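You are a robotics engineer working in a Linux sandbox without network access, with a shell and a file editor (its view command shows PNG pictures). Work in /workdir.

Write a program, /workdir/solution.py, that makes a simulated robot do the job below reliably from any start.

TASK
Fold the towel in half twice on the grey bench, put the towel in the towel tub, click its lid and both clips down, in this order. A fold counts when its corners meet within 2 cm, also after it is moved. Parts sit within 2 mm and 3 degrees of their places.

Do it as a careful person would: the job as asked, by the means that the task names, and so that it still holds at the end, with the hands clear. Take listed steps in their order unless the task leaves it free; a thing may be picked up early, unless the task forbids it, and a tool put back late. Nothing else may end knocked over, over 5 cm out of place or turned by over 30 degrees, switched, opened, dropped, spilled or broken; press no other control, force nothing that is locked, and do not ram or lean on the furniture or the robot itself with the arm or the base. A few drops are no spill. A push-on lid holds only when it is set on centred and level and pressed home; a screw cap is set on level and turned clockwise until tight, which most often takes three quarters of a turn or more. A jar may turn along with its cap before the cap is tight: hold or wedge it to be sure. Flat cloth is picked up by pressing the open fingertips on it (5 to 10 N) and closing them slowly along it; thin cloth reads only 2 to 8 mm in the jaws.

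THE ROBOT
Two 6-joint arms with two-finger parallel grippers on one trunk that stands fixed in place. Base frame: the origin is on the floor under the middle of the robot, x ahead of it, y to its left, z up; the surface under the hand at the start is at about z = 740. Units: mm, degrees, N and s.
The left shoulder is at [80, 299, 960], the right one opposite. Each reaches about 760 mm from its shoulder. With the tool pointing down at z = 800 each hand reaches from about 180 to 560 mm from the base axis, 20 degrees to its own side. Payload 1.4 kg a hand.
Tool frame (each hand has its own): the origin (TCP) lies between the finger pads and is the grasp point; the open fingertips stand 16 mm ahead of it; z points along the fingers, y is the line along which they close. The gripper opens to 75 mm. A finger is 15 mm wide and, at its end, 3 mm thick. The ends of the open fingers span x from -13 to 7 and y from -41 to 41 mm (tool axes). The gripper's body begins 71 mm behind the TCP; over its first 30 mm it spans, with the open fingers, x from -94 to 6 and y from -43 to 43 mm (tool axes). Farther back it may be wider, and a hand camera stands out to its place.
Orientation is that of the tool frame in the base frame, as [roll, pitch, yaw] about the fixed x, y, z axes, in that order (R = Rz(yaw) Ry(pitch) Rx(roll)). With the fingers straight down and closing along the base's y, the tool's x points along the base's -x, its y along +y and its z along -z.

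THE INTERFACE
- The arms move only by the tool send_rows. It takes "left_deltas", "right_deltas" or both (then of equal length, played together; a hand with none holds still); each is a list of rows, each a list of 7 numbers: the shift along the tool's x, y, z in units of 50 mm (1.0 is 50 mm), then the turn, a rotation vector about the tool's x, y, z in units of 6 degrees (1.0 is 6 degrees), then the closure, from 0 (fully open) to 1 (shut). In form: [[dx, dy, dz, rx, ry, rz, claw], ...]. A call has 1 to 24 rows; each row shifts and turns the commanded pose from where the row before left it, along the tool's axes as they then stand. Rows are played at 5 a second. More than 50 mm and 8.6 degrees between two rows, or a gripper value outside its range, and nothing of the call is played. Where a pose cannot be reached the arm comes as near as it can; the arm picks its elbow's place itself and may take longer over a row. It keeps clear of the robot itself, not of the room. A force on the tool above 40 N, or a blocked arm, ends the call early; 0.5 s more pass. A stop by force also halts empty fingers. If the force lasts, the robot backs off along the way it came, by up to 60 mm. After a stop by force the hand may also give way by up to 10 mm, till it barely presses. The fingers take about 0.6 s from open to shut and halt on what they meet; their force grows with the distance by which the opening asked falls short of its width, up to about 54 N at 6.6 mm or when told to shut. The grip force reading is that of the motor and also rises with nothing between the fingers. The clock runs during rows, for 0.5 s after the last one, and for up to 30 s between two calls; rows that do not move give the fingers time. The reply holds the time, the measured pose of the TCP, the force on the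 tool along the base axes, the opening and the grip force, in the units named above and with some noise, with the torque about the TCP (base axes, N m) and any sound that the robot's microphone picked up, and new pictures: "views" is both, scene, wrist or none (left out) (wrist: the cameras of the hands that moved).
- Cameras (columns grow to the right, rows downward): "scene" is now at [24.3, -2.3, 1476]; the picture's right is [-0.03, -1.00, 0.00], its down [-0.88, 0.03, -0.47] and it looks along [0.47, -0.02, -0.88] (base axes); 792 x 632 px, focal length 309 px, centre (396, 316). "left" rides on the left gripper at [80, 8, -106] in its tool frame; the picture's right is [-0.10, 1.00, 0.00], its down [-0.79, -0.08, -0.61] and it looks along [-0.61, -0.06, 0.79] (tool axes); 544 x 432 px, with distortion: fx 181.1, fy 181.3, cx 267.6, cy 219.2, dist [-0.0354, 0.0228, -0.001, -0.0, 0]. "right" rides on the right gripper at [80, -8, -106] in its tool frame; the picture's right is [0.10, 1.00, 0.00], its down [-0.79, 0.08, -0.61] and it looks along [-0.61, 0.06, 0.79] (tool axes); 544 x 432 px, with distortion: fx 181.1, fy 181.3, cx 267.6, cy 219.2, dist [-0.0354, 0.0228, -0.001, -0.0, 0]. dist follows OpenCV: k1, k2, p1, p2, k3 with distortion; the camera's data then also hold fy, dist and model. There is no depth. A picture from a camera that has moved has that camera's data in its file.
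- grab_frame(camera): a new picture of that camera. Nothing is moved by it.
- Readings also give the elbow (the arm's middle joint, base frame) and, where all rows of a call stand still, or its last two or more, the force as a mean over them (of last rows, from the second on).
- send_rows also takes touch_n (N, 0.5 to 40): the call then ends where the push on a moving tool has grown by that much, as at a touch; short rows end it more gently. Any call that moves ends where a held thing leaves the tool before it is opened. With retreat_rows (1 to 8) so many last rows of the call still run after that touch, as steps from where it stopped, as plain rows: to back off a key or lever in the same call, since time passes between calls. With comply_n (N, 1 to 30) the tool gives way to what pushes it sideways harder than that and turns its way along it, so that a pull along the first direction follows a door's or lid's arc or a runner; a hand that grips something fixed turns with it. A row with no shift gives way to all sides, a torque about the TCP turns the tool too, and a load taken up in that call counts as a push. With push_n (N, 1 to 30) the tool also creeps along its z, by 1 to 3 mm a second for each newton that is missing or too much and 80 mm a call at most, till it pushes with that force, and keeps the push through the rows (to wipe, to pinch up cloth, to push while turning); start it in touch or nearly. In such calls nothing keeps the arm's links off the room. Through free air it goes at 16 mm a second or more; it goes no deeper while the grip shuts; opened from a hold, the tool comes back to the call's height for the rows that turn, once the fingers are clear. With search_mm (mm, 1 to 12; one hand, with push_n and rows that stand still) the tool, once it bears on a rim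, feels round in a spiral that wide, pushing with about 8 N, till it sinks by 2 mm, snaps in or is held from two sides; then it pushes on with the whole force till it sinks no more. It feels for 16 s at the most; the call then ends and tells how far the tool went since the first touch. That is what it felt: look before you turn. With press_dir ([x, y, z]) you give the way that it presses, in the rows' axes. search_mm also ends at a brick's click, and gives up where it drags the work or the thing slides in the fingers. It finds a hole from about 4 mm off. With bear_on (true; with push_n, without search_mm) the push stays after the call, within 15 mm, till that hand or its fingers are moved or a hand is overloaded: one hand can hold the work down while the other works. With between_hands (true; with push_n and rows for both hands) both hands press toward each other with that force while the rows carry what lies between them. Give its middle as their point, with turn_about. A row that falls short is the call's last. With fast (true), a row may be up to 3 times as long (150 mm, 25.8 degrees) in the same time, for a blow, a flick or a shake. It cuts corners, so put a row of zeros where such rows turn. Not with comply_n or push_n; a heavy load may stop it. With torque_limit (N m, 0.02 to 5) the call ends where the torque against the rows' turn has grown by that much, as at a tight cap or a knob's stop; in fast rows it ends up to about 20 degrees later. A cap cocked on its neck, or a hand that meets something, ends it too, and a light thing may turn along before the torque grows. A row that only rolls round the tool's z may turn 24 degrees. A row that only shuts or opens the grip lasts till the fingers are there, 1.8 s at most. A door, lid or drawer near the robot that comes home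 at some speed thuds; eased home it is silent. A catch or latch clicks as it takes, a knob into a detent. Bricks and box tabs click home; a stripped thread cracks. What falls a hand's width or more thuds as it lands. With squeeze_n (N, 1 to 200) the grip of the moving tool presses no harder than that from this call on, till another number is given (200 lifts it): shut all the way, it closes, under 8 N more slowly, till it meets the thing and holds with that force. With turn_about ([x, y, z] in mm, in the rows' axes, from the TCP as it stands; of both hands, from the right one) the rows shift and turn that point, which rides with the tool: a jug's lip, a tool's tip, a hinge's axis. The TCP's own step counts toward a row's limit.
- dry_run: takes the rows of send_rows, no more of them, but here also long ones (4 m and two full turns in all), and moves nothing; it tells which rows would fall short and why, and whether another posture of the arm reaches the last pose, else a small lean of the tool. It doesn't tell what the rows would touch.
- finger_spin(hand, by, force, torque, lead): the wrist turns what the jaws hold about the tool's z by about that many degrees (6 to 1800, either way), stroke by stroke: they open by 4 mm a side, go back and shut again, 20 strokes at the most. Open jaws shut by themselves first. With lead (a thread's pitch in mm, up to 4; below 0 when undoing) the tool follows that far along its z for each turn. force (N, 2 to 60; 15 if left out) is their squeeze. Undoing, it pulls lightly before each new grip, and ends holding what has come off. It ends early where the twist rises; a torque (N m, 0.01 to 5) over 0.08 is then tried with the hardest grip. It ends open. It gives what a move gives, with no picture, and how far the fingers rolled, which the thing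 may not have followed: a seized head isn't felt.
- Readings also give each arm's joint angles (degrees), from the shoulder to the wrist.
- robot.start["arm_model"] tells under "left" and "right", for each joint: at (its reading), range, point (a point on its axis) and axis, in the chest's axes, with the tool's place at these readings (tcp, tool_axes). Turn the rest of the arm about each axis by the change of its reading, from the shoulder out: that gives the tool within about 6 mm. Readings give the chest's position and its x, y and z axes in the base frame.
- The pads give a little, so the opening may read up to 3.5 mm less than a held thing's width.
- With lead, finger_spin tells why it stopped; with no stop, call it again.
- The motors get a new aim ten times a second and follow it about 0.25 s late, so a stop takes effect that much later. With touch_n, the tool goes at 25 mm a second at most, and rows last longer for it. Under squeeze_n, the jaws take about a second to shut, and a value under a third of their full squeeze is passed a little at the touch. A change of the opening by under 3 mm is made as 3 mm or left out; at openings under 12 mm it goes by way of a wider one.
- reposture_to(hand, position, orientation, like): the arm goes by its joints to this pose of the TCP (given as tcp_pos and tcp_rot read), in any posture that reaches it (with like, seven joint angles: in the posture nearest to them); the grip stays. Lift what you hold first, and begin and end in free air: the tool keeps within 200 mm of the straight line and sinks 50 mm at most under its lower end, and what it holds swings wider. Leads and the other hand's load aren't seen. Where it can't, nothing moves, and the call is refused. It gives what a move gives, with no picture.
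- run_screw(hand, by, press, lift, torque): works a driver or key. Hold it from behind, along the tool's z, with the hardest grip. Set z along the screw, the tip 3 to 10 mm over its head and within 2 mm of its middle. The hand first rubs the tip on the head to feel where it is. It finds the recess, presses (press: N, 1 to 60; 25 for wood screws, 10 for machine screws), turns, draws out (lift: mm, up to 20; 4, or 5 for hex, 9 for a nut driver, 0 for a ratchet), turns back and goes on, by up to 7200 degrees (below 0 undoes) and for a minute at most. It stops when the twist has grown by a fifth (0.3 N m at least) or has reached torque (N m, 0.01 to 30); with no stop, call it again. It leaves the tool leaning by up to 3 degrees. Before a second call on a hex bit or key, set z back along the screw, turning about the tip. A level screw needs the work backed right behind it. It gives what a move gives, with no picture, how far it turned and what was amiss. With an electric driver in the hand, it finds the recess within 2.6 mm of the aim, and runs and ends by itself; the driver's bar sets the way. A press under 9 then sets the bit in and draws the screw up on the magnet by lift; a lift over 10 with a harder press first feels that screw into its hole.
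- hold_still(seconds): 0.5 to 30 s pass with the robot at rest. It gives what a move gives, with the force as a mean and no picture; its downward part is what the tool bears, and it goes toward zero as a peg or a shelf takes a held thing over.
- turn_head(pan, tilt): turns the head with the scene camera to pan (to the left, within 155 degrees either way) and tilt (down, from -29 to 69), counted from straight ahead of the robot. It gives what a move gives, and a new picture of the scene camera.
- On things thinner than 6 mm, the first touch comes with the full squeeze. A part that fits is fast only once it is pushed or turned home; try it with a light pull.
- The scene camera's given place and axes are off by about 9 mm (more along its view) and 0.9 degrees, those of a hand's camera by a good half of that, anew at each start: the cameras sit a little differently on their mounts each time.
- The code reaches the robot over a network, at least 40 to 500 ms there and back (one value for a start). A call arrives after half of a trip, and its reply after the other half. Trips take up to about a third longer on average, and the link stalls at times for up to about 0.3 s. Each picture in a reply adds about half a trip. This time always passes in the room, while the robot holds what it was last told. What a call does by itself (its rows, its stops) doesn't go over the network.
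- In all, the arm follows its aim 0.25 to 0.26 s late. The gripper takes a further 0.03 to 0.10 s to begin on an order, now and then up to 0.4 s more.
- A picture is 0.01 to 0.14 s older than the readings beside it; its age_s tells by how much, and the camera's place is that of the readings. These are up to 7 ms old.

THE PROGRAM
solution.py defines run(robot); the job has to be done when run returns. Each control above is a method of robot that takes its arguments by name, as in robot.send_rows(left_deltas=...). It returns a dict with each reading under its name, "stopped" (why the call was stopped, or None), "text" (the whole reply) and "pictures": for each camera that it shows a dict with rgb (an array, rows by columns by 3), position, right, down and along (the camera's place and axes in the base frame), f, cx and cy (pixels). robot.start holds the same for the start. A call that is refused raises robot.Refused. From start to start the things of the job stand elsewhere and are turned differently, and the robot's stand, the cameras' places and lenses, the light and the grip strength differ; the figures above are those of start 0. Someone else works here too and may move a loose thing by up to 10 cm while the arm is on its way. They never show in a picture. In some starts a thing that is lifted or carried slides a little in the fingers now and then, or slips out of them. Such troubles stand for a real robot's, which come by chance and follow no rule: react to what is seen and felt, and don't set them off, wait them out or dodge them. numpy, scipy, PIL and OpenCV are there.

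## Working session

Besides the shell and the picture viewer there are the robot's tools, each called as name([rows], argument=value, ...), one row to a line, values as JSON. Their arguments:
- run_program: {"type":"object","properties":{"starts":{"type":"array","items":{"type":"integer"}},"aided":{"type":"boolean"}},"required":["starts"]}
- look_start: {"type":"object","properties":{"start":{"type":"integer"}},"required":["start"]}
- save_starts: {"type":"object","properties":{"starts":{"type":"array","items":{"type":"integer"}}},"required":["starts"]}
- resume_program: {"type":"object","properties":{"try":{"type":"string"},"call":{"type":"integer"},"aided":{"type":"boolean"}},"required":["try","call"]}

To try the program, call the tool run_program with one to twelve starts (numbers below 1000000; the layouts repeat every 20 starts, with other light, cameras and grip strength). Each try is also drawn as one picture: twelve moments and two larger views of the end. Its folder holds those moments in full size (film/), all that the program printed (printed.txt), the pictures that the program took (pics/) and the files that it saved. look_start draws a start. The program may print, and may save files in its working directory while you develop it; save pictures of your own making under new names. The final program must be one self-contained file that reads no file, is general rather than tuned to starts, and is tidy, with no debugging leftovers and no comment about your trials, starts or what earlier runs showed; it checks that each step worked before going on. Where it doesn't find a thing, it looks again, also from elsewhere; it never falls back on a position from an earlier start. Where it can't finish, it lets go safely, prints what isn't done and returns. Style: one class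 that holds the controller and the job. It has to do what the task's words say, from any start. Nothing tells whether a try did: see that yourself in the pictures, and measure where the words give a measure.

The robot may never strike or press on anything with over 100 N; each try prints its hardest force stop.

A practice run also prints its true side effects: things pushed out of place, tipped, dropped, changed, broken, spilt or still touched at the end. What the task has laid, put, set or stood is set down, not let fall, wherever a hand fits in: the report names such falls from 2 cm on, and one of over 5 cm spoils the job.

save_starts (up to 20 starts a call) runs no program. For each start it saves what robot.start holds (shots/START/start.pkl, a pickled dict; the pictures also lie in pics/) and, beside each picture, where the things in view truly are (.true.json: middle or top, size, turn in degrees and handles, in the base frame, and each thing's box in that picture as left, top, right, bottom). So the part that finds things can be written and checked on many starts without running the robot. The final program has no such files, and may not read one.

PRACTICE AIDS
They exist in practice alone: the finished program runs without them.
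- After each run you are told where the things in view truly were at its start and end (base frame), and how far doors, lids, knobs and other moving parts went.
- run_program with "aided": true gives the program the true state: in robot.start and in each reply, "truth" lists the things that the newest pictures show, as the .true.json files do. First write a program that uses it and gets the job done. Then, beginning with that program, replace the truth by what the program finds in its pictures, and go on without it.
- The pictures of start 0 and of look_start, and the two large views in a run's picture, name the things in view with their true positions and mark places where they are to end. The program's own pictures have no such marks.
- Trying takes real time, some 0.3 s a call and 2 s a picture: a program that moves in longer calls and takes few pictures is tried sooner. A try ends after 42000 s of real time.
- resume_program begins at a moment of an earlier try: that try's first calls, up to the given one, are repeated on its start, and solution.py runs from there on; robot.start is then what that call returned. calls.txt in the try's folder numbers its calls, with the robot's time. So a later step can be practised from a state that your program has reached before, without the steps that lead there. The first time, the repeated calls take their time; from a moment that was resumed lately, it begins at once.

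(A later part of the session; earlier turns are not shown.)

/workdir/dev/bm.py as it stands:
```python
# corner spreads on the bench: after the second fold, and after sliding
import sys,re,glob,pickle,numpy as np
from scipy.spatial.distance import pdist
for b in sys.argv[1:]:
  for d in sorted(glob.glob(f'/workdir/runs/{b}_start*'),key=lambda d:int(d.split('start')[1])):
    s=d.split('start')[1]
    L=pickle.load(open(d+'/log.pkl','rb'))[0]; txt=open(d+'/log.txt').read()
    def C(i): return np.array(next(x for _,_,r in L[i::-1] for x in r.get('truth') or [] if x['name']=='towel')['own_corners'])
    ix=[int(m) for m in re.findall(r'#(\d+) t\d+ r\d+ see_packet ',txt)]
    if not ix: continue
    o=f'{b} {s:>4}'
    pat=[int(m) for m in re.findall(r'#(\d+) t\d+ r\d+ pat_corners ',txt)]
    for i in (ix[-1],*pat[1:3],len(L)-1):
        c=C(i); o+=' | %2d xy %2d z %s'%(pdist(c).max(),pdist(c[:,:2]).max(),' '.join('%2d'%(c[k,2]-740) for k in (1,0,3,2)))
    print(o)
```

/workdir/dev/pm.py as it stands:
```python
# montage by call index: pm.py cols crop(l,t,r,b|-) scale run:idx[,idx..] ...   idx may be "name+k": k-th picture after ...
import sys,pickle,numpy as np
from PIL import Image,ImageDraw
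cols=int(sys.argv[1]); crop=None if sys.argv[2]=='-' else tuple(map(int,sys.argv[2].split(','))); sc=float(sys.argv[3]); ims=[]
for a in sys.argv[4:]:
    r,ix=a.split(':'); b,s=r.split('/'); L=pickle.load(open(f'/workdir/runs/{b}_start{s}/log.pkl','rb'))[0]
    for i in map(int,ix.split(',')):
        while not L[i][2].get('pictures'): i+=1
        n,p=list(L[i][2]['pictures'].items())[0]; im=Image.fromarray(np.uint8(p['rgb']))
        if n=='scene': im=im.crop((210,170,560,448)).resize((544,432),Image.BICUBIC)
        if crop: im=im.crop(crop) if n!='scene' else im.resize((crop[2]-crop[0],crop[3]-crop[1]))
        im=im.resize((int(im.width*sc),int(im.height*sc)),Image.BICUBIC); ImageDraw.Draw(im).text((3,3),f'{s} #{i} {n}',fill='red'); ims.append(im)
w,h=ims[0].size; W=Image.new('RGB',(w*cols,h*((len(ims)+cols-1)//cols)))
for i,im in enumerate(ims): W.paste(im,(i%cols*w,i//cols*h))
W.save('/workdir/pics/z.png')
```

run_program(starts=[106,107,108,109,110,111,112,113,114,115,117,118], aided=true)

```text
start 106: the program ran to its end; ended at 106 s after 38 calls; force stops 0; side effects: none; picture: runs/032_start106/film.png
truly, at the start (base frame, mm): towel middle [389.0, -155.0, 742.0], its own corners [[247.0, -332.0, 743.0], [527.0, -331.0, 741.0], [538.0, 20.0, 741.0], [243.0, 21.0, 741.0]], 95% lying open; grey bench top [469.0, 300.0, 740.0], turned -90.0 degrees; towel tub top [614.0, 160.0, 744.0], turned 168.0 degrees; towel tub middle [614.0, 160.0, 769.0], turned 168.0 degrees; blue tub lid middle [332.0, 173.0, 758.0], turned -92.0 degrees; right tub clip middle [327.0, 40.0, 754.0], turned to 99.9 degrees (shut 0.0, open 100.0); crumpled t-shirt middle [372.0, 495.0, 770.0], its own corners (two of the hem, then the upper outer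 ends) [[295.0, 515.0, 742.0], [361.0, 466.0, 744.0], [360.0, 409.0, 741.0], [317.0, 584.0, 741.0]], the middle of its top edge [471.0, 470.0, 749.0], 18% lying open; left tub clip middle [337.0, 305.0, 754.0], turned to 99.9 degrees (shut 0.0, open 100.0); folded orange t-shirt middle [372.0, 785.0, 771.0], turned -89.0 degrees; folded orange t-shirt middle [381.0, 778.0, 750.0], turned -91.0 degrees
truly, at the end (base frame, mm): towel middle [402.0, -292.0, 743.0], its own corners [[328.0, -371.0, 716.0], [334.0, -367.0, 714.0], [335.0, -298.0, 748.0], [328.0, -313.0, 755.0]], 24% lying open; grey bench top [469.0, 300.0, 740.0], turned -90.0 degrees; towel tub top [614.0, 160.0, 744.0], turned 168.0 degrees; towel tub middle [614.0, 160.0, 769.0], turned 168.0 degrees; blue tub lid middle [332.0, 173.0, 758.0], turned -92.0 degrees; crumpled t-shirt middle [372.0, 495.0, 770.0], its own corners (two of the hem, then the upper outer ends) [[295.0, 515.0, 742.0], [361.0, 466.0, 744.0], [360.0, 409.0, 741.0], [317.0, 584.0, 741.0]], the middle of its top edge [471.0, 470.0, 749.0], 18% lying open; folded orange t-shirt middle [372.0, 785.0, 771.0], turned -89.0 degrees; folded orange t-shirt middle [381.0, 778.0, 750.0], turned -91.0 degrees; left tub clip middle [337.0, 305.0, 754.0], turned to 99.9 degrees (shut 0.0, open 100.0)
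truly, parts that move: right tub clip turns from 0 (shut) to 100 (open) degrees: 99.9 at the start, 99.9 to 99.9 on the way, 99.9 at the end; left tub clip turns from 0 (shut) to 100 (open) degrees: 99.9 at the start, 99.9 to 99.9 on the way, 99.9 at the end
Stopped: the corners of the towel do not meet. Not done: fold it again, put it in the tub, click the lid on, click both clips down, slide the tub back.

start 107: the program ran to its end; ended at 210 s after 74 calls; force stops 0; side effects: none; picture: runs/032_start107/film.png
truly, at the start (base frame, mm): towel middle [389.0, -155.0, 742.0], its own corners [[247.0, -332.0, 743.0], [527.0, -331.0, 741.0], [538.0, 20.0, 741.0], [243.0, 21.0, 741.0]], 95% lying open; grey bench top [469.0, 300.0, 740.0], turned -90.0 degrees; towel tub top [595.0, 138.0, 744.0], turned -3.0 degrees; towel tub middle [595.0, 138.0, 769.0], turned -3.0 degrees; blue tub lid middle [339.0, 156.0, 758.0], turned -94.0 degrees; right tub clip middle [331.0, 24.0, 754.0], turned to 99.9 degrees (shut 0.0, open 100.0); left tub clip middle [347.0, 289.0, 754.0], turned to 99.9 degrees (shut 0.0, open 100.0); crumpled t-shirt middle [372.0, 495.0, 770.0], its own corners (two of the hem, then the upper outer ends) [[295.0, 515.0, 742.0], [361.0, 466.0, 744.0], [360.0, 409.0, 741.0], [317.0, 584.0, 741.0]], the middle of its top edge [471.0, 470.0, 749.0], 18% lying open
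truly, at the end (base frame, mm): towel middle [401.0, -296.0, 742.0], its own corners [[341.0, -363.0, 690.0], [339.0, -362.0, 709.0], [369.0, -381.0, 741.0], [337.0, -378.0, 734.0]], 26% lying open; grey bench top [469.0, 300.0, 740.0], turned -90.0 degrees; towel tub top [595.0, 142.0, 744.0], turned -3.0 degrees; towel tub middle [595.0, 142.0, 769.0], turned -3.0 degrees; blue tub lid middle [339.0, 156.0, 758.0], turned -94.0 degrees; crumpled t-shirt middle [372.0, 495.0, 770.0], its own corners (two of the hem, then the upper outer ends) [[295.0, 515.0, 742.0], [361.0, 466.0, 744.0], [360.0, 409.0, 741.0], [317.0, 584.0, 741.0]], the middle of its top edge [471.0, 470.0, 749.0], 18% lying open; folded orange t-shirt middle [372.0, 785.0, 771.0], turned -89.0 degrees; folded orange t-shirt middle [381.0, 778.0, 750.0], turned -91.0 degrees; left tub clip middle [347.0, 289.0, 754.0], turned to 99.9 degrees (shut 0.0, open 100.0)
truly, parts that move: right tub clip turns from 0 (shut) to 100 (open) degrees: 99.9 at the start, 99.9 to 99.9 on the way, 99.9 at the end; left tub clip turns from 0 (shut) to 100 (open) degrees: 99.9 at the start, 99.9 to 99.9 on the way, 99.9 at the end
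Stopped: the corners of the towel do not meet. Not done: put it in the tub, click the lid on, click both clips down, slide the tub back.

start 108: the program ran to its end; ended at 299 s after 115 calls; force stops 0; side effects: none; picture: runs/032_start108/film.png
truly, at the start (base frame, mm): towel middle [413.0, -111.0, 742.0], its own corners [[268.0, -286.0, 743.0], [549.0, -289.0, 741.0], [564.0, 62.0, 741.0], [269.0, 67.0, 741.0]], 94% lying open; grey bench top [469.0, 300.0, 740.0], turned -90.0 degrees; towel tub top [602.0, 266.0, 744.0], turned -3.0 degrees; towel tub middle [602.0, 266.0, 769.0], turned -3.0 degrees; blue tub lid middle [335.0, 210.0, 758.0], turned -97.0 degrees; left tub clip middle [351.0, 342.0, 754.0], turned to 99.9 degrees (shut 0.0, open 100.0); right tub clip middle [319.0, 79.0, 754.0], turned to 99.9 degrees (shut 0.0, open 100.0); crumpled t-shirt middle [372.0, 495.0, 770.0], its own corners (two of the hem, then the upper outer ends) [[295.0, 515.0, 742.0], [361.0, 466.0, 744.0], [360.0, 409.0, 741.0], [317.0, 584.0, 741.0]], the middle of its top edge [471.0, 470.0, 749.0], 18% lying open
truly, at the end (base frame, mm): grey bench top [469.0, 300.0, 740.0], turned -90.0 degrees; towel tub middle [596.0, 267.0, 769.0], turned -4.0 degrees; blue tub lid middle [596.0, 267.0, 808.0], turned -4.0 degrees; crumpled t-shirt middle [372.0, 495.0, 770.0], its own corners (two of the hem, then the upper outer ends) [[295.0, 515.0, 742.0], [361.0, 466.0, 744.0], [360.0, 409.0, 741.0], [317.0, 584.0, 741.0]], the middle of its top edge [471.0, 470.0, 749.0], 18% lying open; folded orange t-shirt middle [372.0, 785.0, 771.0], turned -89.0 degrees; folded orange t-shirt middle [381.0, 778.0, 750.0], turned -91.0 degrees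; left tub clip middle [476.0, 274.0, 785.0], turned to -0.0 degrees (shut 0.0, open 100.0)
truly, parts that move: left tub clip turns from 0 (shut) to 100 (open) degrees: 99.9 at the start, -0 to 99.9 on the way, -0 at the end; right tub clip turns from 0 (shut) to 100 (open) degrees: 99.9 at the start, -0 to 99.9 on the way, -0 at the end
The towel lies folded in the tub, and the lid and both clips are down.

start 109: the program ran to its end; ended at 280 s after 124 calls; force stops 0; side effects: none; picture: runs/032_start109/film.png
truly, at the start (base frame, mm): towel middle [477.0, -39.0, 742.0], its own corners [[327.0, -210.0, 743.0], [607.0, -221.0, 741.0], [634.0, 129.0, 741.0], [339.0, 143.0, 741.0]], 94% lying open; grey bench top [519.0, 400.0, 740.0], turned -90.0 degrees; towel tub top [657.0, 331.0, 744.0], turned -100.0 degrees; towel tub middle [657.0, 331.0, 769.0], turned -100.0 degrees; blue tub lid middle [384.0, 353.0, 758.0], turned -88.0 degrees; left tub clip middle [380.0, 486.0, 754.0], turned to 99.9 degrees (shut 0.0, open 100.0); crumpled t-shirt middle [422.0, 595.0, 770.0], its own corners (two of the hem, then the upper outer ends) [[345.0, 615.0, 742.0], [411.0, 566.0, 744.0], [410.0, 509.0, 741.0], [367.0, 684.0, 741.0]], the middle of its top edge [521.0, 570.0, 749.0], 18% lying open; right tub clip middle [388.0, 221.0, 754.0], turned to 99.9 degrees (shut 0.0, open 100.0)
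truly, at the end (base frame, mm): grey bench top [519.0, 400.0, 740.0], turned -90.0 degrees; towel tub middle [662.0, 312.0, 769.0], turned -102.0 degrees; blue tub lid middle [662.0, 312.0, 808.0], turned -102.0 degrees; crumpled t-shirt middle [422.0, 595.0, 770.0], its own corners (two of the hem, then the upper outer ends) [[345.0, 615.0, 742.0], [411.0, 566.0, 744.0], [410.0, 509.0, 741.0], [367.0, 684.0, 741.0]], the middle of its top edge [521.0, 570.0, 749.0], 18% lying open; folded orange t-shirt middle [422.0, 885.0, 771.0], turned -89.0 degrees; folded orange t-shirt middle [431.0, 878.0, 750.0], turned -91.0 degrees
truly, parts that move: left tub clip turns from 0 (shut) to 100 (open) degrees: 99.9 at the start, -0 to 99.9 on the way, -0 at the end; right tub clip turns from 0 (shut) to 100 (open) degrees: 99.9 at the start, -0 to 99.9 on the way, -0 at the end; mailer front wall turns from 90 (shut) to 0 (open) degrees: 0 at the start, 0 to 0 on the way, 0 at the end
The towel lies folded in the tub, and the lid and both clips are down.

start 110: the program ran to its end; ended at 253 s after 116 calls; force stops 0; side effects: none; picture: runs/032_start110/film.png
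truly, at the start (base frame, mm): towel middle [401.0, -167.0, 742.0], its own corners [[258.0, -343.0, 743.0], [539.0, -343.0, 741.0], [550.0, 8.0, 741.0], [255.0, 10.0, 741.0]], 93% lying open; grey bench top [469.0, 300.0, 740.0], turned -90.0 degrees; towel tub top [584.0, 193.0, 744.0], turned 93.0 degrees; towel tub middle [584.0, 193.0, 769.0], turned 93.0 degrees; blue tub lid middle [340.0, 162.0, 758.0], turned -87.0 degrees; right tub clip middle [347.0, 30.0, 754.0], turned to 99.9 degrees (shut 0.0, open 100.0); left tub clip middle [334.0, 294.0, 754.0], turned to 99.9 degrees (shut 0.0, open 100.0); crumpled t-shirt middle [372.0, 495.0, 770.0], its own corners (two of the hem, then the upper outer ends) [[295.0, 515.0, 742.0], [361.0, 466.0, 744.0], [360.0, 409.0, 741.0], [317.0, 584.0, 741.0]], the middle of its top edge [471.0, 470.0, 749.0], 18% lying open
truly, at the end (base frame, mm): grey bench top [469.0, 300.0, 740.0], turned -90.0 degrees; towel tub middle [571.0, 192.0, 769.0], turned 93.0 degrees; blue tub lid middle [571.0, 192.0, 808.0], turned -87.0 degrees; crumpled t-shirt middle [372.0, 495.0, 770.0], its own corners (two of the hem, then the upper outer ends) [[295.0, 515.0, 742.0], [361.0, 466.0, 744.0], [360.0, 409.0, 741.0], [317.0, 584.0, 741.0]], the middle of its top edge [471.0, 470.0, 749.0], 18% lying open; folded orange t-shirt middle [372.0, 785.0, 771.0], turned -89.0 degrees; folded orange t-shirt middle [381.0, 778.0, 750.0], turned -91.0 degrees; left tub clip middle [565.0, 313.0, 785.0], turned to -0.0 degrees (shut 0.0, open 100.0)
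truly, parts that move: right tub clip turns from 0 (shut) to 100 (open) degrees: 99.9 at the start, -0 to 99.9 on the way, -0 at the end; left tub clip turns from 0 (shut) to 100 (open) degrees: 99.9 at the start, -0 to 99.9 on the way, -0 at the end
The towel lies folded in the tub, and the lid and both clips are down.

start 111: the program ran to its end; ended at 332 s after 147 calls; force stops 0; side effects: none; picture: runs/032_start111/film.png
truly, at the start (base frame, mm): towel middle [461.0, -158.0, 742.0], its own corners [[324.0, -340.0, 743.0], [605.0, -330.0, 741.0], [604.0, 22.0, 741.0], [309.0, 13.0, 741.0]], 94% lying open; grey bench top [519.0, 300.0, 740.0], turned -90.0 degrees; towel tub top [653.0, 190.0, 744.0], turned -9.0 degrees; towel tub middle [653.0, 190.0, 769.0], turned -9.0 degrees; blue tub lid middle [387.0, 178.0, 758.0], turned -91.0 degrees; right tub clip middle [384.0, 46.0, 754.0], turned to 99.9 degrees (shut 0.0, open 100.0); left tub clip middle [389.0, 311.0, 754.0], turned to 99.9 degrees (shut 0.0, open 100.0); crumpled t-shirt middle [422.0, 495.0, 770.0], its own corners (two of the hem, then the upper outer ends) [[345.0, 515.0, 742.0], [411.0, 466.0, 744.0], [410.0, 409.0, 741.0], [367.0, 584.0, 741.0]], the middle of its top edge [521.0, 470.0, 749.0], 18% lying open
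truly, at the end (base frame, mm): grey bench top [519.0, 300.0, 740.0], turned -90.0 degrees; towel tub middle [646.0, 179.0, 769.0], turned -10.0 degrees; blue tub lid middle [646.0, 179.0, 808.0], turned -10.0 degrees; crumpled t-shirt middle [422.0, 495.0, 770.0], its own corners (two of the hem, then the upper outer ends) [[345.0, 515.0, 742.0], [411.0, 466.0, 744.0], [410.0, 409.0, 741.0], [367.0, 584.0, 741.0]], the middle of its top edge [521.0, 470.0, 749.0], 18% lying open; folded orange t-shirt middle [422.0, 785.0, 771.0], turned -89.0 degrees; folded orange t-shirt middle [431.0, 778.0, 750.0], turned -91.0 degrees
truly, parts that move: right tub clip turns from 0 (shut) to 100 (open) degrees: 99.9 at the start, -0 to 99.9 on the way, -0 at the end; left tub clip turns from 0 (shut) to 100 (open) degrees: 99.9 at the start, -0 to 99.9 on the way, -0 at the end; mailer front wall turns from 90 (shut) to 0 (open) degrees: 0 at the start, 0 to 0 on the way, 0 at the end
The towel lies folded in the tub, and the lid and both clips are down.

start 112: the program ran to its end; ended at 262 s after 118 calls; force stops 0; side effects: none; picture: runs/032_start112/film.png
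truly, at the start (base frame, mm): towel middle [360.0, -105.0, 742.0], its own corners [[204.0, -270.0, 743.0], [483.0, -292.0, 741.0], [522.0, 57.0, 741.0], [228.0, 82.0, 741.0]], 94% lying open; grey bench top [469.0, 350.0, 740.0], turned -90.0 degrees; towel tub top [602.0, 313.0, 744.0], turned -81.0 degrees; towel tub middle [602.0, 313.0, 769.0], turned -81.0 degrees; blue tub lid middle [350.0, 229.0, 758.0], turned -92.0 degrees; left tub clip middle [355.0, 362.0, 754.0], turned to 99.9 degrees (shut 0.0, open 100.0); right tub clip middle [345.0, 97.0, 754.0], turned to 99.9 degrees (shut 0.0, open 100.0); crumpled t-shirt middle [372.0, 545.0, 770.0], its own corners (two of the hem, then the upper outer ends) [[295.0, 565.0, 742.0], [361.0, 516.0, 744.0], [360.0, 459.0, 741.0], [317.0, 634.0, 741.0]], the middle of its top edge [471.0, 520.0, 749.0], 18% lying open
truly, at the end (base frame, mm): grey bench top [469.0, 350.0, 740.0], turned -90.0 degrees; towel tub middle [585.0, 318.0, 769.0], turned -81.0 degrees; blue tub lid middle [585.0, 318.0, 808.0], turned -81.0 degrees; crumpled t-shirt middle [372.0, 545.0, 770.0], its own corners (two of the hem, then the upper outer ends) [[295.0, 565.0, 742.0], [361.0, 516.0, 744.0], [360.0, 459.0, 741.0], [317.0, 634.0, 741.0]], the middle of its top edge [471.0, 520.0, 749.0], 18% lying open; folded orange t-shirt middle [372.0, 835.0, 771.0], turned -89.0 degrees; folded orange t-shirt middle [381.0, 828.0, 750.0], turned -91.0 degrees; left tub clip middle [565.0, 437.0, 785.0], turned to -0.0 degrees (shut 0.0, open 100.0)
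truly, parts that move: left tub clip turns from 0 (shut) to 100 (open) degrees: 99.9 at the start, 0 to 99.9 on the way, -0 at the end; right tub clip turns from 0 (shut) to 100 (open) degrees: 99.9 at the start, -0 to 99.9 on the way, -0 at the end
The towel lies folded in the tub, and the lid and both clips are down.

start 113: the program ran to its end; ended at 266 s after 117 calls; force stops 0; side effects: none; picture: runs/032_start113/film.png
truly, at the start (base frame, mm): towel middle [405.0, -31.0, 742.0], its own corners [[252.0, -199.0, 743.0], [532.0, -215.0, 741.0], [564.0, 135.0, 741.0], [270.0, 153.0, 741.0]], 94% lying open; grey bench top [519.0, 400.0, 740.0], turned -90.0 degrees; towel tub top [643.0, 328.0, 744.0], turned -7.0 degrees; towel tub middle [643.0, 328.0, 769.0], turned -7.0 degrees; blue tub lid middle [387.0, 296.0, 758.0], turned -92.0 degrees; right tub clip middle [382.0, 163.0, 754.0], turned to 99.9 degrees (shut 0.0, open 100.0); left tub clip middle [392.0, 428.0, 754.0], turned to 99.9 degrees (shut 0.0, open 100.0); crumpled t-shirt middle [422.0, 595.0, 770.0], its own corners (two of the hem, then the upper outer ends) [[345.0, 615.0, 742.0], [411.0, 566.0, 744.0], [410.0, 509.0, 741.0], [367.0, 684.0, 741.0]], the middle of its top edge [521.0, 570.0, 749.0], 18% lying open
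truly, at the end (base frame, mm): grey bench top [519.0, 400.0, 740.0], turned -90.0 degrees; towel tub middle [627.0, 332.0, 769.0], turned -6.0 degrees; blue tub lid middle [627.0, 332.0, 808.0], turned -6.0 degrees; crumpled t-shirt middle [422.0, 595.0, 770.0], its own corners (two of the hem, then the upper outer ends) [[345.0, 615.0, 742.0], [411.0, 566.0, 744.0], [410.0, 509.0, 741.0], [367.0, 684.0, 741.0]], the middle of its top edge [521.0, 570.0, 749.0], 18% lying open; left tub clip middle [507.0, 345.0, 785.0], turned to -0.0 degrees (shut 0.0, open 100.0); folded orange t-shirt middle [422.0, 885.0, 771.0], turned -89.0 degrees; folded orange t-shirt middle [431.0, 878.0, 750.0], turned -91.0 degrees
truly, parts that move: right tub clip turns from 0 (shut) to 100 (open) degrees: 99.9 at the start, -0 to 99.9 on the way, -0 at the end; left tub clip turns from 0 (shut) to 100 (open) degrees: 99.9 at the start, -0 to 99.9 on the way, -0 at the end; mailer front wall turns from 90 (shut) to 0 (open) degrees: 0 at the start, 0 to 0 on the way, 0 at the end
The towel lies folded in the tub, and the lid and both clips are down.

start 114: the program ran to its end; ended at 297 s after 112 calls; force stops 0; side effects: none; picture: runs/032_start114/film.png
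truly, at the start (base frame, mm): towel middle [414.0, -149.0, 742.0], its own corners [[266.0, -321.0, 743.0], [546.0, -330.0, 741.0], [569.0, 21.0, 741.0], [274.0, 32.0, 741.0]], 94% lying open; grey bench top [519.0, 300.0, 740.0], turned -90.0 degrees; towel tub top [643.0, 203.0, 744.0], turned -171.0 degrees; towel tub middle [643.0, 203.0, 769.0], turned -171.0 degrees; blue tub lid middle [380.0, 209.0, 758.0], turned -91.0 degrees; crumpled t-shirt middle [422.0, 495.0, 770.0], its own corners (two of the hem, then the upper outer ends) [[345.0, 515.0, 742.0], [411.0, 466.0, 744.0], [410.0, 409.0, 741.0], [367.0, 584.0, 741.0]], the middle of its top edge [521.0, 470.0, 749.0], 18% lying open; left tub clip middle [383.0, 341.0, 754.0], turned to 99.9 degrees (shut 0.0, open 100.0); right tub clip middle [378.0, 76.0, 754.0], turned to 99.9 degrees (shut 0.0, open 100.0); folded orange t-shirt middle [422.0, 785.0, 771.0], turned -89.0 degrees; folded orange t-shirt middle [431.0, 778.0, 750.0], turned -91.0 degrees
truly, at the end (base frame, mm): grey bench top [519.0, 300.0, 740.0], turned -90.0 degrees; towel tub middle [631.0, 192.0, 769.0], turned -172.0 degrees; blue tub lid middle [631.0, 192.0, 808.0], turned 8.0 degrees; crumpled t-shirt middle [422.0, 495.0, 770.0], its own corners (two of the hem, then the upper outer ends) [[345.0, 515.0, 742.0], [411.0, 466.0, 744.0], [410.0, 409.0, 741.0], [367.0, 584.0, 741.0]], the middle of its top edge [521.0, 470.0, 749.0], 18% lying open; folded orange t-shirt middle [422.0, 785.0, 771.0], turned -89.0 degrees; folded orange t-shirt middle [431.0, 778.0, 750.0], turned -91.0 degrees
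truly, parts that move: left tub clip turns from 0 (shut) to 100 (open) degrees: 99.9 at the start, -0 to 99.9 on the way, -0 at the end; right tub clip turns from 0 (shut) to 100 (open) degrees: 99.9 at the start, -0 to 99.9 on the way, -0 at the end; mailer front wall turns from 90 (shut) to 0 (open) degrees: 0 at the start, 0 to 0 on the way, 0 at the end
The towel lies folded in the tub, and the lid and both clips are down.

start 115: the program ran to its end; ended at 302 s after 117 calls; force stops 0; side effects: none; picture: runs/032_start115/film.png
truly, at the start (base frame, mm): towel middle [518.0, -155.0, 742.0], its own corners [[375.0, -332.0, 743.0], [656.0, -332.0, 741.0], [667.0, 20.0, 741.0], [372.0, 21.0, 741.0]], 94% lying open; grey bench top [569.0, 300.0, 740.0], turned -90.0 degrees; towel tub top [696.0, 251.0, 744.0], turned 6.0 degrees; towel tub middle [696.0, 251.0, 769.0], turned 6.0 degrees; blue tub lid middle [429.0, 185.0, 758.0], turned -84.0 degrees; left tub clip middle [416.0, 316.0, 754.0], turned to 99.9 degrees (shut 0.0, open 100.0); right tub clip middle [442.0, 53.0, 754.0], turned to 99.9 degrees (shut 0.0, open 100.0); crumpled t-shirt middle [472.0, 495.0, 770.0], its own corners (two of the hem, then the upper outer ends) [[395.0, 515.0, 742.0], [461.0, 466.0, 744.0], [460.0, 409.0, 741.0], [417.0, 584.0, 741.0]], the middle of its top edge [571.0, 470.0, 749.0], 18% lying open
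truly, at the end (base frame, mm): grey bench top [569.0, 300.0, 740.0], turned -90.0 degrees; towel tub middle [686.0, 245.0, 769.0], turned 5.0 degrees; blue tub lid middle [686.0, 245.0, 808.0], turned 6.0 degrees; crumpled t-shirt middle [472.0, 495.0, 770.0], its own corners (two of the hem, then the upper outer ends) [[395.0, 515.0, 742.0], [461.0, 466.0, 744.0], [460.0, 409.0, 741.0], [417.0, 584.0, 741.0]], the middle of its top edge [571.0, 470.0, 749.0], 18% lying open; folded orange t-shirt middle [472.0, 785.0, 771.0], turned -89.0 degrees; folded orange t-shirt middle [481.0, 778.0, 750.0], turned -91.0 degrees
truly, parts that move: left tub clip turns from 0 (shut) to 100 (open) degrees: 99.9 at the start, -0 to 99.9 on the way, -0 at the end; right tub clip turns from 0 (shut) to 100 (open) degrees: 99.9 at the start, -0 to 99.9 on the way, -0 at the end; mailer right front ear turns from 90 (shut) to 0 (open) degrees: -0 at the start, -0 to -0 on the way, -0 at the end; mailer front wall turns from 90 (shut) to 0 (open) degrees: 0 at the start, 0 to 0 on the way, 0 at the end
The towel lies folded in the tub, and the lid and both clips are down.

start 117: the program ran to its end; ended at 317 s after 136 calls; force stops 0; side effects: none; picture: runs/032_start117/film.png
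truly, at the start (base frame, mm): towel middle [428.0, -167.0, 742.0], its own corners [[268.0, -328.0, 743.0], [547.0, -357.0, 741.0], [594.0, -9.0, 741.0], [301.0, 23.0, 741.0]], 94% lying open; grey bench top [469.0, 250.0, 740.0], turned -90.0 degrees; towel tub top [607.0, 186.0, 744.0], turned -84.0 degrees; towel tub middle [607.0, 186.0, 769.0], turned -84.0 degrees; blue tub lid middle [346.0, 156.0, 758.0], turned -89.0 degrees; crumpled t-shirt middle [372.0, 445.0, 770.0], its own corners (two of the hem, then the upper outer ends) [[295.0, 465.0, 742.0], [361.0, 416.0, 744.0], [360.0, 359.0, 741.0], [317.0, 534.0, 741.0]], the middle of its top edge [471.0, 420.0, 749.0], 18% lying open; right tub clip middle [349.0, 23.0, 754.0], turned to 99.9 degrees (shut 0.0, open 100.0); left tub clip middle [343.0, 288.0, 754.0], turned to 99.9 degrees (shut 0.0, open 100.0); folded orange t-shirt middle [372.0, 735.0, 771.0], turned -89.0 degrees; folded orange t-shirt middle [381.0, 728.0, 750.0], turned -91.0 degrees
truly, at the end (base frame, mm): grey bench top [469.0, 250.0, 740.0], turned -90.0 degrees; towel tub middle [594.0, 182.0, 769.0], turned -83.0 degrees; blue tub lid middle [594.0, 182.0, 808.0], turned -83.0 degrees; crumpled t-shirt middle [372.0, 445.0, 770.0], its own corners (two of the hem, then the upper outer ends) [[295.0, 465.0, 742.0], [361.0, 416.0, 744.0], [360.0, 359.0, 741.0], [317.0, 534.0, 741.0]], the middle of its top edge [471.0, 420.0, 749.0], 18% lying open; folded orange t-shirt middle [372.0, 735.0, 771.0], turned -89.0 degrees; folded orange t-shirt middle [381.0, 728.0, 750.0], turned -91.0 degrees
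truly, parts that move: right tub clip turns from 0 (shut) to 100 (open) degrees: 99.9 at the start, -0 to 99.9 on the way, -0 at the end; left tub clip turns from 0 (shut) to 100 (open) degrees: 99.9 at the start, -0 to 99.9 on the way, -0 at the end
The towel lies folded in the tub, and the lid and both clips are down.

start 118: the program ran to its end; ended at 290 s after 130 calls; force stops 0; side effects: none; picture: runs/032_start118/film.png
truly, at the start (base frame, mm): towel middle [460.0, -4.0, 742.0], its own corners [[305.0, -170.0, 743.0], [585.0, -190.0, 741.0], [621.0, 160.0, 741.0], [327.0, 182.0, 741.0]], 94% lying open; grey bench top [519.0, 450.0, 740.0], turned -90.0 degrees; towel tub top [646.0, 409.0, 744.0], turned -101.0 degrees; towel tub middle [646.0, 409.0, 769.0], turned -101.0 degrees; blue tub lid middle [390.0, 349.0, 758.0], turned -89.0 degrees; left tub clip middle [388.0, 482.0, 754.0], turned to 99.9 degrees (shut 0.0, open 100.0); right tub clip middle [392.0, 216.0, 754.0], turned to 99.9 degrees (shut 0.0, open 100.0); crumpled t-shirt middle [422.0, 645.0, 770.0], its own corners (two of the hem, then the upper outer ends) [[345.0, 665.0, 742.0], [411.0, 616.0, 744.0], [410.0, 559.0, 741.0], [367.0, 734.0, 741.0]], the middle of its top edge [521.0, 620.0, 749.0], 18% lying open
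truly, at the end (base frame, mm): grey bench top [519.0, 450.0, 740.0], turned -90.0 degrees; towel tub middle [645.0, 403.0, 769.0], turned -101.0 degrees; blue tub lid middle [645.0, 403.0, 808.0], turned -101.0 degrees; crumpled t-shirt middle [422.0, 645.0, 770.0], its own corners (two of the hem, then the upper outer ends) [[345.0, 665.0, 742.0], [411.0, 616.0, 744.0], [410.0, 559.0, 741.0], [367.0, 734.0, 741.0]], the middle of its top edge [521.0, 620.0, 749.0], 18% lying open
truly, parts that move: left tub clip turns from 0 (shut) to 100 (open) degrees: 99.9 at the start, -0 to 99.9 on the way, -0 at the end; right tub clip turns from 0 (shut) to 100 (open) degrees: 99.9 at the start, -0 to 99.9 on the way, -0 at the end; mailer front wall turns from 90 (shut) to 0 (open) degrees: 0 at the start, 0 to 0 on the way, 0 at the end
The towel lies folded in the tub, and the lid and both clips are down.
```

```bash
cd /workdir/dev; cp core.py core_032.py; cp job.py job_032.py; python3 bm.py 032; python3 f6.py 032; for s in 106 107; do echo == $s; sed -n '/first_fold/,$p' ../runs/032_start$s/log.txt | cut -c1-150 | grep -v "refine\|park\|release\|take_tub" | head -42; done
```

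```text
032  106 | 80 xy 73 z -26 -24 15  8 | 80 xy 73 z -26 -24 15  8
032  107 | 60 xy 35 z -31 -50 -6  1 | 52 xy 44 z -7 -12 11 17 | 59 xy 38 z -16 -25 10 20 | 60 xy 35 z -31 -50 -6  1
032  108 | 16 xy 14 z -2  2  7 11 | 16 xy 14 z -5 -2  3  7 | 17 xy 15 z -2  2  6 10 | 12 xy 12 z 11  7  6  5
032  109 | 17 xy 15 z  0  2  7 14 | 15 xy 15 z  0  1  3  5 | 16 xy 15 z  0  2  6  9 | 11 xy  9 z  6 10 13 14
032  110 | 11 xy  7 z  1  5  7 12 |  7 xy  7 z  0  1  2  4 | 10 xy  7 z  1  5  7 11 | 12 xy 12 z  5 10 10 11
032  111 | 15 xy 13 z -2  3  5  9 | 13 xy 13 z -2  2  7  7 | 14 xy 13 z -2  3  5  9 | 10 xy 10 z 11  7  7  5
032  112 | 14 xy 12 z  0  5  5 13 | 13 xy 12 z -1  0  2  6 | 12 xy 11 z  0  5  5 11 |  9 xy  9 z  5 10 10 12
032  113 | 18 xy 15 z -2  3  6 12 | 18 xy 16 z -6 -3  3  5 | 17 xy 15 z -2  2  6 10 | 11 xy 11 z 10  6  7  5
032  114 | 17 xy 15 z -2  3  4 10 | 18 xy 16 z -6 -4  1  5 | 17 xy 15 z -2  2  4  9 | 10 xy 10 z 11  7  6  5
032  115 | 13 xy 13 z -2  3  6  8 | 14 xy 13 z -4 -2  4  5 | 13 xy 12 z -2  2  6  8 | 17 xy 16 z 10  7  6  5
032  117 | 13 xy  6 z -3  1  3 10 | 12 xy  6 z -7 -4  0  5 | 13 xy  6 z -3  0  3 10 | 10 xy 10 z  5  8 10 11
032  118 | 29 xy 26 z  1  6 15 17 | 26 xy 23 z  0  2 13 15 | 31 xy 25 z  1  6 19 21 | 113 xy 113 z  5  7  6  9
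lie s | x: pinch-c3, mid-c3, goal-c0, goal-c3, c3 brush, c0 moved, RES | y: c0 inset, c0 z, flap, goal-c0, c3-goal, c0 moved, RES
   0  109   60   66   79   72  -14   -1   -6   15    7   19   44  -65  -16   -4
   0  110   66   58   65   59   -3    0    2    1    5   31   35  -48  -10   -0
   0  112   64   56   63   55    0    0    7    8    6   40   26  -53  -23   -3
   0  117   57   53   58   53   -5   -2    2   11    5   35   31  -59  -24   -0
   0  118   67   55   73   62   -1    0    8    9    7   30   39  -58    0  -20
   1  106   64   65   76   66   -8    2    0   14    6   29   53  -25  -31   64
   1  107   74   52   78   72   -2    3   13   12    5  -47   61  -91  -30  -17
   1  108   67   63   76   67    0    0    9   10    6   33   46  -65  -16   -2
   1  111   68   73   85   75   -3   -1    8   12    6   22   49  -65  -17    2
   1  113   72   68   83   70    0   -1   12    6    6   31   47  -54   -4    0
   1  114   62   60   78   60  -11   -3   10   14    6   30   50  -79  -27    0
   1  115   68   64   80   70   -2   -1    8   11    6   38   42  -61  -18    0
== 106
#18 t45 r285 first_fold  l(293 -37 154) e1 o2.0 r(296 -311 154) e2 o1.8 | d 6 18 353 356 x358 c0(304 -350 760) c3(288 3.0 756) top 909
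#19 t49 r325 first_fold  l(465 -37 11.2) e4 o2.0 r(467 -308 11.3) e4 o1.8 | d 8 8 355 359 x361 c0(329 -351 746) c3(332 4.0 742) top 768
#20 t52 r345 first_fold  l(495 -35 56) e4 o30.1 r(496 -309 57) e3 o29.9 | d 8 8 356 359 x361 c0(328 -351 746) c3(330 5.0 742) top 755
    towel_end (left (403 10.3 741))
    towel_end (right (404 -351 741))
#23 t57 r356 second_fold  l(302 329 180) e2 o75.1 | 
#24 t62 r365 pinch_hem  r(403 -6.1 53) e2 o50.8 | 
#26 t65 r381 press  r(404 -7.4 5.4) e5 o50.8 | 
#27 t79 r510 pinch  r(403 -15.1 5.8) e8 o6.1 | d 7 9 353 354 x356 c0(326 -341 746) c3(339 12.0 744) top 761
    pinch_hem (((403 -15.1 740) 0) 6.1)
#28 t84 r560 second_fold  r(403 -215 111) e2 o4.3 | d 7 8 187 185 x187 c0(326 -341 746) c3(338 -186 850) top 873
#30 t88 r591 second_fold  r(402 -288 15.0) e5 o4.1 | d 8 8 78 78 x80 c0(325 -344 746) c3(336 -267 756) top 768
#31 t92 r622 second_fold  r(402 -347 69) e2 o36.2 | d 7 17 70 77 x80 c0(328 -372 717) c3(328 -313 755) top 767
#32 t94 r631 see_packet  r(423 -230 112) e3 o74.5 | d 7 17 69 76 x80 c0(328 -371 716) c3(328 -313 755) top 767
PRINT Stopped: the corners of the towel do not meet. Not done: fold it again, put it in the tub, click the lid on, click both clips down, slide the tu
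END d 7 17 69 76 x80 c0(328 -371 716) c3(328 -313 755) top 767 tub(614 160 769 168 0) lid(332 173 750 -92 0) clips 100 100
== 107
#18 t54 r365 first_fold  l(298 -45 154) e2 o1.3 r(297 -319 155) e2 o1.8 | d 6 40 335 353 x359 c0(309 -360 762) c3(286 -26.0 741) top 909
#19 t58 r401 first_fold  l(469 -45 11.1) e4 o1.3 r(467 -321 11.7) e4 o2.0 | d 17 44 356 359 x376 c0(330 -370 743) c3(319 -14.0 741) top 764
#20 t61 r418 first_fold  l(499 -45 55) e5 o30.4 r(497 -321 56) e4 o29.9 | d 17 40 358 358 x375 c0(328 -367 744) c3(327 -9.0 741) top 756
    towel_end (left (408 8.5 741))
    towel_end (right (405 -362 741))
#23 t66 r430 second_fold  l(301 330 180) e1 o74.8 | 
#24 t70 r440 pinch_hem  r(410 -6.8 54) e4 o50.8 | 
#26 t74 r456 press  r(407 -7.6 5.2) e6 o50.8 | 
#27 t78 r495 pinch  r(405 -14.4 5.4) e10 o2.9 | d 17 42 355 343 x360 c0(326 -357 744) c3(330 -2.0 752) top 759
    pinch_hem (((405 -14.4 740) 0) 2.9)
#28 t81 r514 second_fold  r(408 2.5 25.7) e4 o36.3 | d 17 41 354 353 x371 c0(326 -357 744) c3(327 -3.0 741) top 756
#29 t83 r518 pinch_hem  r(407 -10.6 49) e3 o53.2 | 
#31 t86 r533 press  r(405 -5.9 4.7) e6 o53.0 | 
   >> 32 ['stopped in row 16 (right hand): the held thing left the tool']
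#33 t102 r649 pinch  r(402 -8.5 5.2) e8 o2.6 | d 18 43 356 344 x362 c0(327 -351 745) c3(328 5.0 747) top 759
    pinch_hem (((402 -8.5 740) 0) 2.6)
#34 t105 r669 second_fold  r(404 12.9 23.0) e3 o35.6 | d 17 41 353 352 x369 c0(327 -351 745) c3(323 2.0 741) top 755
#35 t106 r673 pinch_hem  r(406 -9.1 47) e5 o55.7 | 
#37 t110 r695 press  r(400 2.3 4.8) e4 o55.7 | 
#38 t121 r814 pinch  r(399 -0.53 5.4) e5 o4.4 | d 17 43 356 343 x361 c0(328 -343 745) c3(325 13.0 751) top 759
    pinch_hem (((399 -0.53 740) 0) 4.4)
#39 t126 r870 second_fold  r(397 -190 104) e5 o3.5 | d 17 70 132 188 x200 c0(328 -343 745) c3(345 -237 823) top 855
#41 t130 r912 second_fold  r(406 -282 8.4) e3 o3.5 | d 17 59 30 71 x86 c0(329 -342 745) c3(334 -313 751) top 785
#42 t134 r949 second_fold  r(404 -345 63) e7 o35.6 | d 15 34 43 53 x63 c0(331 -373 697) c3(332 -373 740) top 758
#43 t136 r957 see_packet  r(424 -228 107) e4 o74.8 | 
    see_packet ((322 495) (-30 148))(173 178)
#45 t139 r965 slide_packet  r(405 -291 18.8) e4 o74.8 | 
#46 t142 r998 slide_packet  r(404 -280 22.5) e8 o74.8 | d 16 34 41 49 x60 c0(332 -381 714) c3(333 -362 751) top 760
#47 t144 r1006 see_packet  r(429 -287 105) e6 o74.8 | d 15 34 41 49 x60 c0(332 -380 714) c3(333 -362 751) top 760
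    see_packet ((324 498) (-17.8 159))(174 177)
#49 t147 r1014 pat_corners  r(348 -330 22.2) e4 o20.5 | 
#50 t149 r1033 pat_corners  r(349 -329 3.8) e4 o20.2 | d 17 33 37 41 x52 c0(331 -389 728) c3(332 -359 751) top 758
#51 t152 r1071 pat_corners  r(346 -330 100) e6 o20.5 | d 15 34 39 48 x59 c0(332 -381 715) c3(332 -362 750) top 760
#57 t167 r1123 take_packet  r(386 -382 -1.3) e4 o75.0 | tub(595 141 769 -3.0 0)
#58 t171 r1159 take_packet  r(385 -349 -1.2) e3 o25.3 | d 15 32 39 45 x47 c0(343 -379 715) c3(334 -366 751) top 759
#59 t173 r1193 take_packet  r(387 -349 4.2) e5 o8.1 | d 5 30 36 35 x39 c0(346 -374 725) c3(336 -366 759) top 759
#60 t175 r1227 take_packet  r(386 -381 -1.6) e5 o30.1 | d 15 33 49 46 x57 c0(337 -364 697) c3(333 -373 745) top 759
#61 t179 r1263 see_packet  r(432 -276 108) e2 o74.8 | d 16 33 47 49 x61 c0(336 -370 698) c3(333 -373 745) top 758
    see_packet ((322 497) (-28.7 151))(175 179)
#63 t182 r1278 take_packet  r(384 -382 -4.6) e5 o74.8 | 
#64 t188 r1345 take_packet  r(383 -346 -1.8) e5 o23.3 | d 7 31 46 53 x59 c0(339 -358 713) c3(337 -373 757) top 763 tub(595 142 769 -3.0 0)
#65 t190 r1383 take_packet  r(385 -348 1.5) e5 o12.3 | d 10 17 49 44 x51 c0(340 -357 723) c3(353 -368 770) top 770
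```

```bash
cd /workdir/dev; for s in 107; do sed -n '1,/first_fold/p' ../runs/032_start$s/log.txt | cut -c1-170 | grep -v "refine\|park\|hover\|drag_towel" | tail -16; done; echo; sed -n '/first_fold/,/take_handle/p' ../runs/032_start118/log.txt | cut -c1-150 | grep -v "refine\|park\|release\|take_tub\|| $"; python3 pm.py 3 100,20,440,290 1.4 032/106:24,28,32 032/107:20,22,24
```

```text
    see_side (left 295)
    see_side (right 275)
    find_bench_end ((391 -347 740) -0.50)
    see_side (left 296)
    see_side (right 292)
#12 t32 r119 press  l(415 -22.0 3.6) e3 o40.0 r(426 -295 1.5) e2 o39.6 | 
    see_side (left 295)
    see_pinch (left (146 149 2.8) 40)
    see_side (right 295)
    see_pinch (right (147 148 3.1) 40)
#15 t48 r311 pinch  l(415 -21.4 3.5) e3 o1.3 r(428 -296 1.9) e1 o2.0 | d 265 256 357 358 x444 c0(291 -343 744) c3(279 14.0 741) top 757
    see_side (left 259)
    see_pinch (left (130 129 15.6) 1.3)
    see_side (right 265)
    see_pinch (right (134 132 0.82) 2.0)
#18 t54 r365 first_fold  l(298 -45 154) e2 o1.3 r(297 -319 155) e2 o1.8 | d 6 40 335 353 x359 c0(309 -360 762) c3(286 -26.0 741) top 909

#20 t44 r289 first_fold  l(292 114 154) e1 o2.0 r(295 -161 157) e2 o2.2 | d 7 12 355 357 x359 c0(295 -203 762) c3(289 152 756) top 910
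#21 t48 r334 first_fold  l(465 114 11.4) e4 o2.0 r(467 -160 11.8) e4 o2.2 | d 9 9 357 357 x362 c0(336 -208 747) c3(329 149 741) top 766
#22 t51 r351 first_fold  l(494 116 56) e4 o30.0 r(495 -160 56) e5 o30.2 | d 9 10 356 357 x362 c0(335 -208 747) c3(327 148 741) top 756
    towel_end (left (401 155 741))
    towel_end (right (406 -207 741))
#28 t63 r385 press  r(407 142 9.8) e9 o51.0 | d 9 10 357 357 x362 c0(334 -207 747) c3(328 150 741) top 756
#29 t72 r467 pinch  r(406 135 10.2) e10 o3.9 | d 9 12 355 351 x356 c0(332 -196 747) c3(339 159 744) top 759
    pinch_hem (((406 135 740) 0) 3.9)
#30 t78 r510 second_fold  r(408 -64 109) e4 o3.9 | d 9 12 208 200 x207 c0(332 -196 747) c3(353 -34 876) top 876
#32 t81 r538 second_fold  r(405 -157 14.5) e4 o3.9 | d 9 8 67 61 x65 c0(332 -196 746) c3(343 -141 783) top 790
#33 t84 r556 second_fold  r(402 -216 68) e4 o35.8 | d 9 8 25 26 x31 c0(332 -196 747) c3(342 -215 761) top 789
    see_packet ((328 485) (-24.2 170))(157 194)
#36 t89 r568 slide_packet  r(403 -135 24.0) e4 o75.0 | d 9 8 25 26 x31 c0(332 -196 747) c3(342 -215 761) top 786
#37 t92 r596 slide_packet  r(400 -147 27.9) e3 o75.0 | d 10 9 26 27 x31 c0(329 -209 747) c3(340 -228 761) top 778
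    see_packet ((326 481) (-34 158))(156 192)
#41 t99 r621 pat_corners  r(347 -187 5.0) e1 o20.4 | d 8 7 22 22 x26 c0(329 -209 742) c3(338 -227 753) top 778
#42 t101 r636 pat_corners  r(346 -187 104) e3 o20.4 | d 9 9 25 26 x31 c0(329 -209 746) c3(339 -229 759) top 778
#48 t115 r679 take_packet  r(383 -240 2.4) e4 o75.0 | tub(645 407 769 -101 0)
#49 t119 r700 take_packet  r(384 -207 -0.22) e2 o24.1 | d 9 8 25 27 x30 c0(329 -209 746) c3(339 -230 757) top 778
#50 t122 r735 take_packet  r(385 -204 5.0) e4 o3.4 | d 10 7 26 27 x31 c0(330 -209 749) c3(341 -230 760) top 778
#51 t124 r752 take_packet  r(385 -238 5.3) e3 o29.4 | d 9 7 24 25 x29 c0(330 -210 746) c3(340 -231 755) top 778
    see_packet ((326 482) (-36 155))(156 191)
#56 t138 r840 take_packet  r(386 -204 4.5) e6 o4.2 | d 11 7 24 25 x29 c0(330 -212 749) c3(342 -232 757) top 779
#57 t139 r852 take_packet  r(385 -203 24.0) e2 o3.9 | d 11 9 26 32 x32 c0(329 -210 761) c3(339 -229 777) top 781
#58 t143 r898 take_packet  r(385 -112 240) e2 o3.6 | d 206 5 24 225 x227 c0(323 -118 980) c3(333 -116 1002) top 1002
    take_packet (157 15.0)
#60 t153 r994 fetch_tub  l(377 84 37) e4 o2.5 | d 198 6 26 221 x223 c0(326 -129 981) c3(333 -116 1003) top 1003 tub(397 -21.0 769 -89 0)
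#66 t162 r1078 lay_packet  r(388 30 244) e3 o3.6 | d 196 8 23 218 x220 c0(327 17.0 980) c3(335 21.0 1002) top 1002
#70 t169 r1179 lay_packet  r(391 -73 17.5) e5 o3.9 | d 88 10 27 102 x110 c0(333 -80 756) c3(346 -94 776) top 795
#72 t173 r1207 lay_packet  r(388 -90 99) e3 o29.7 | d 89 5 23 111 x113 c0(332 -82 747) c3(341 -104 745) top 793
```

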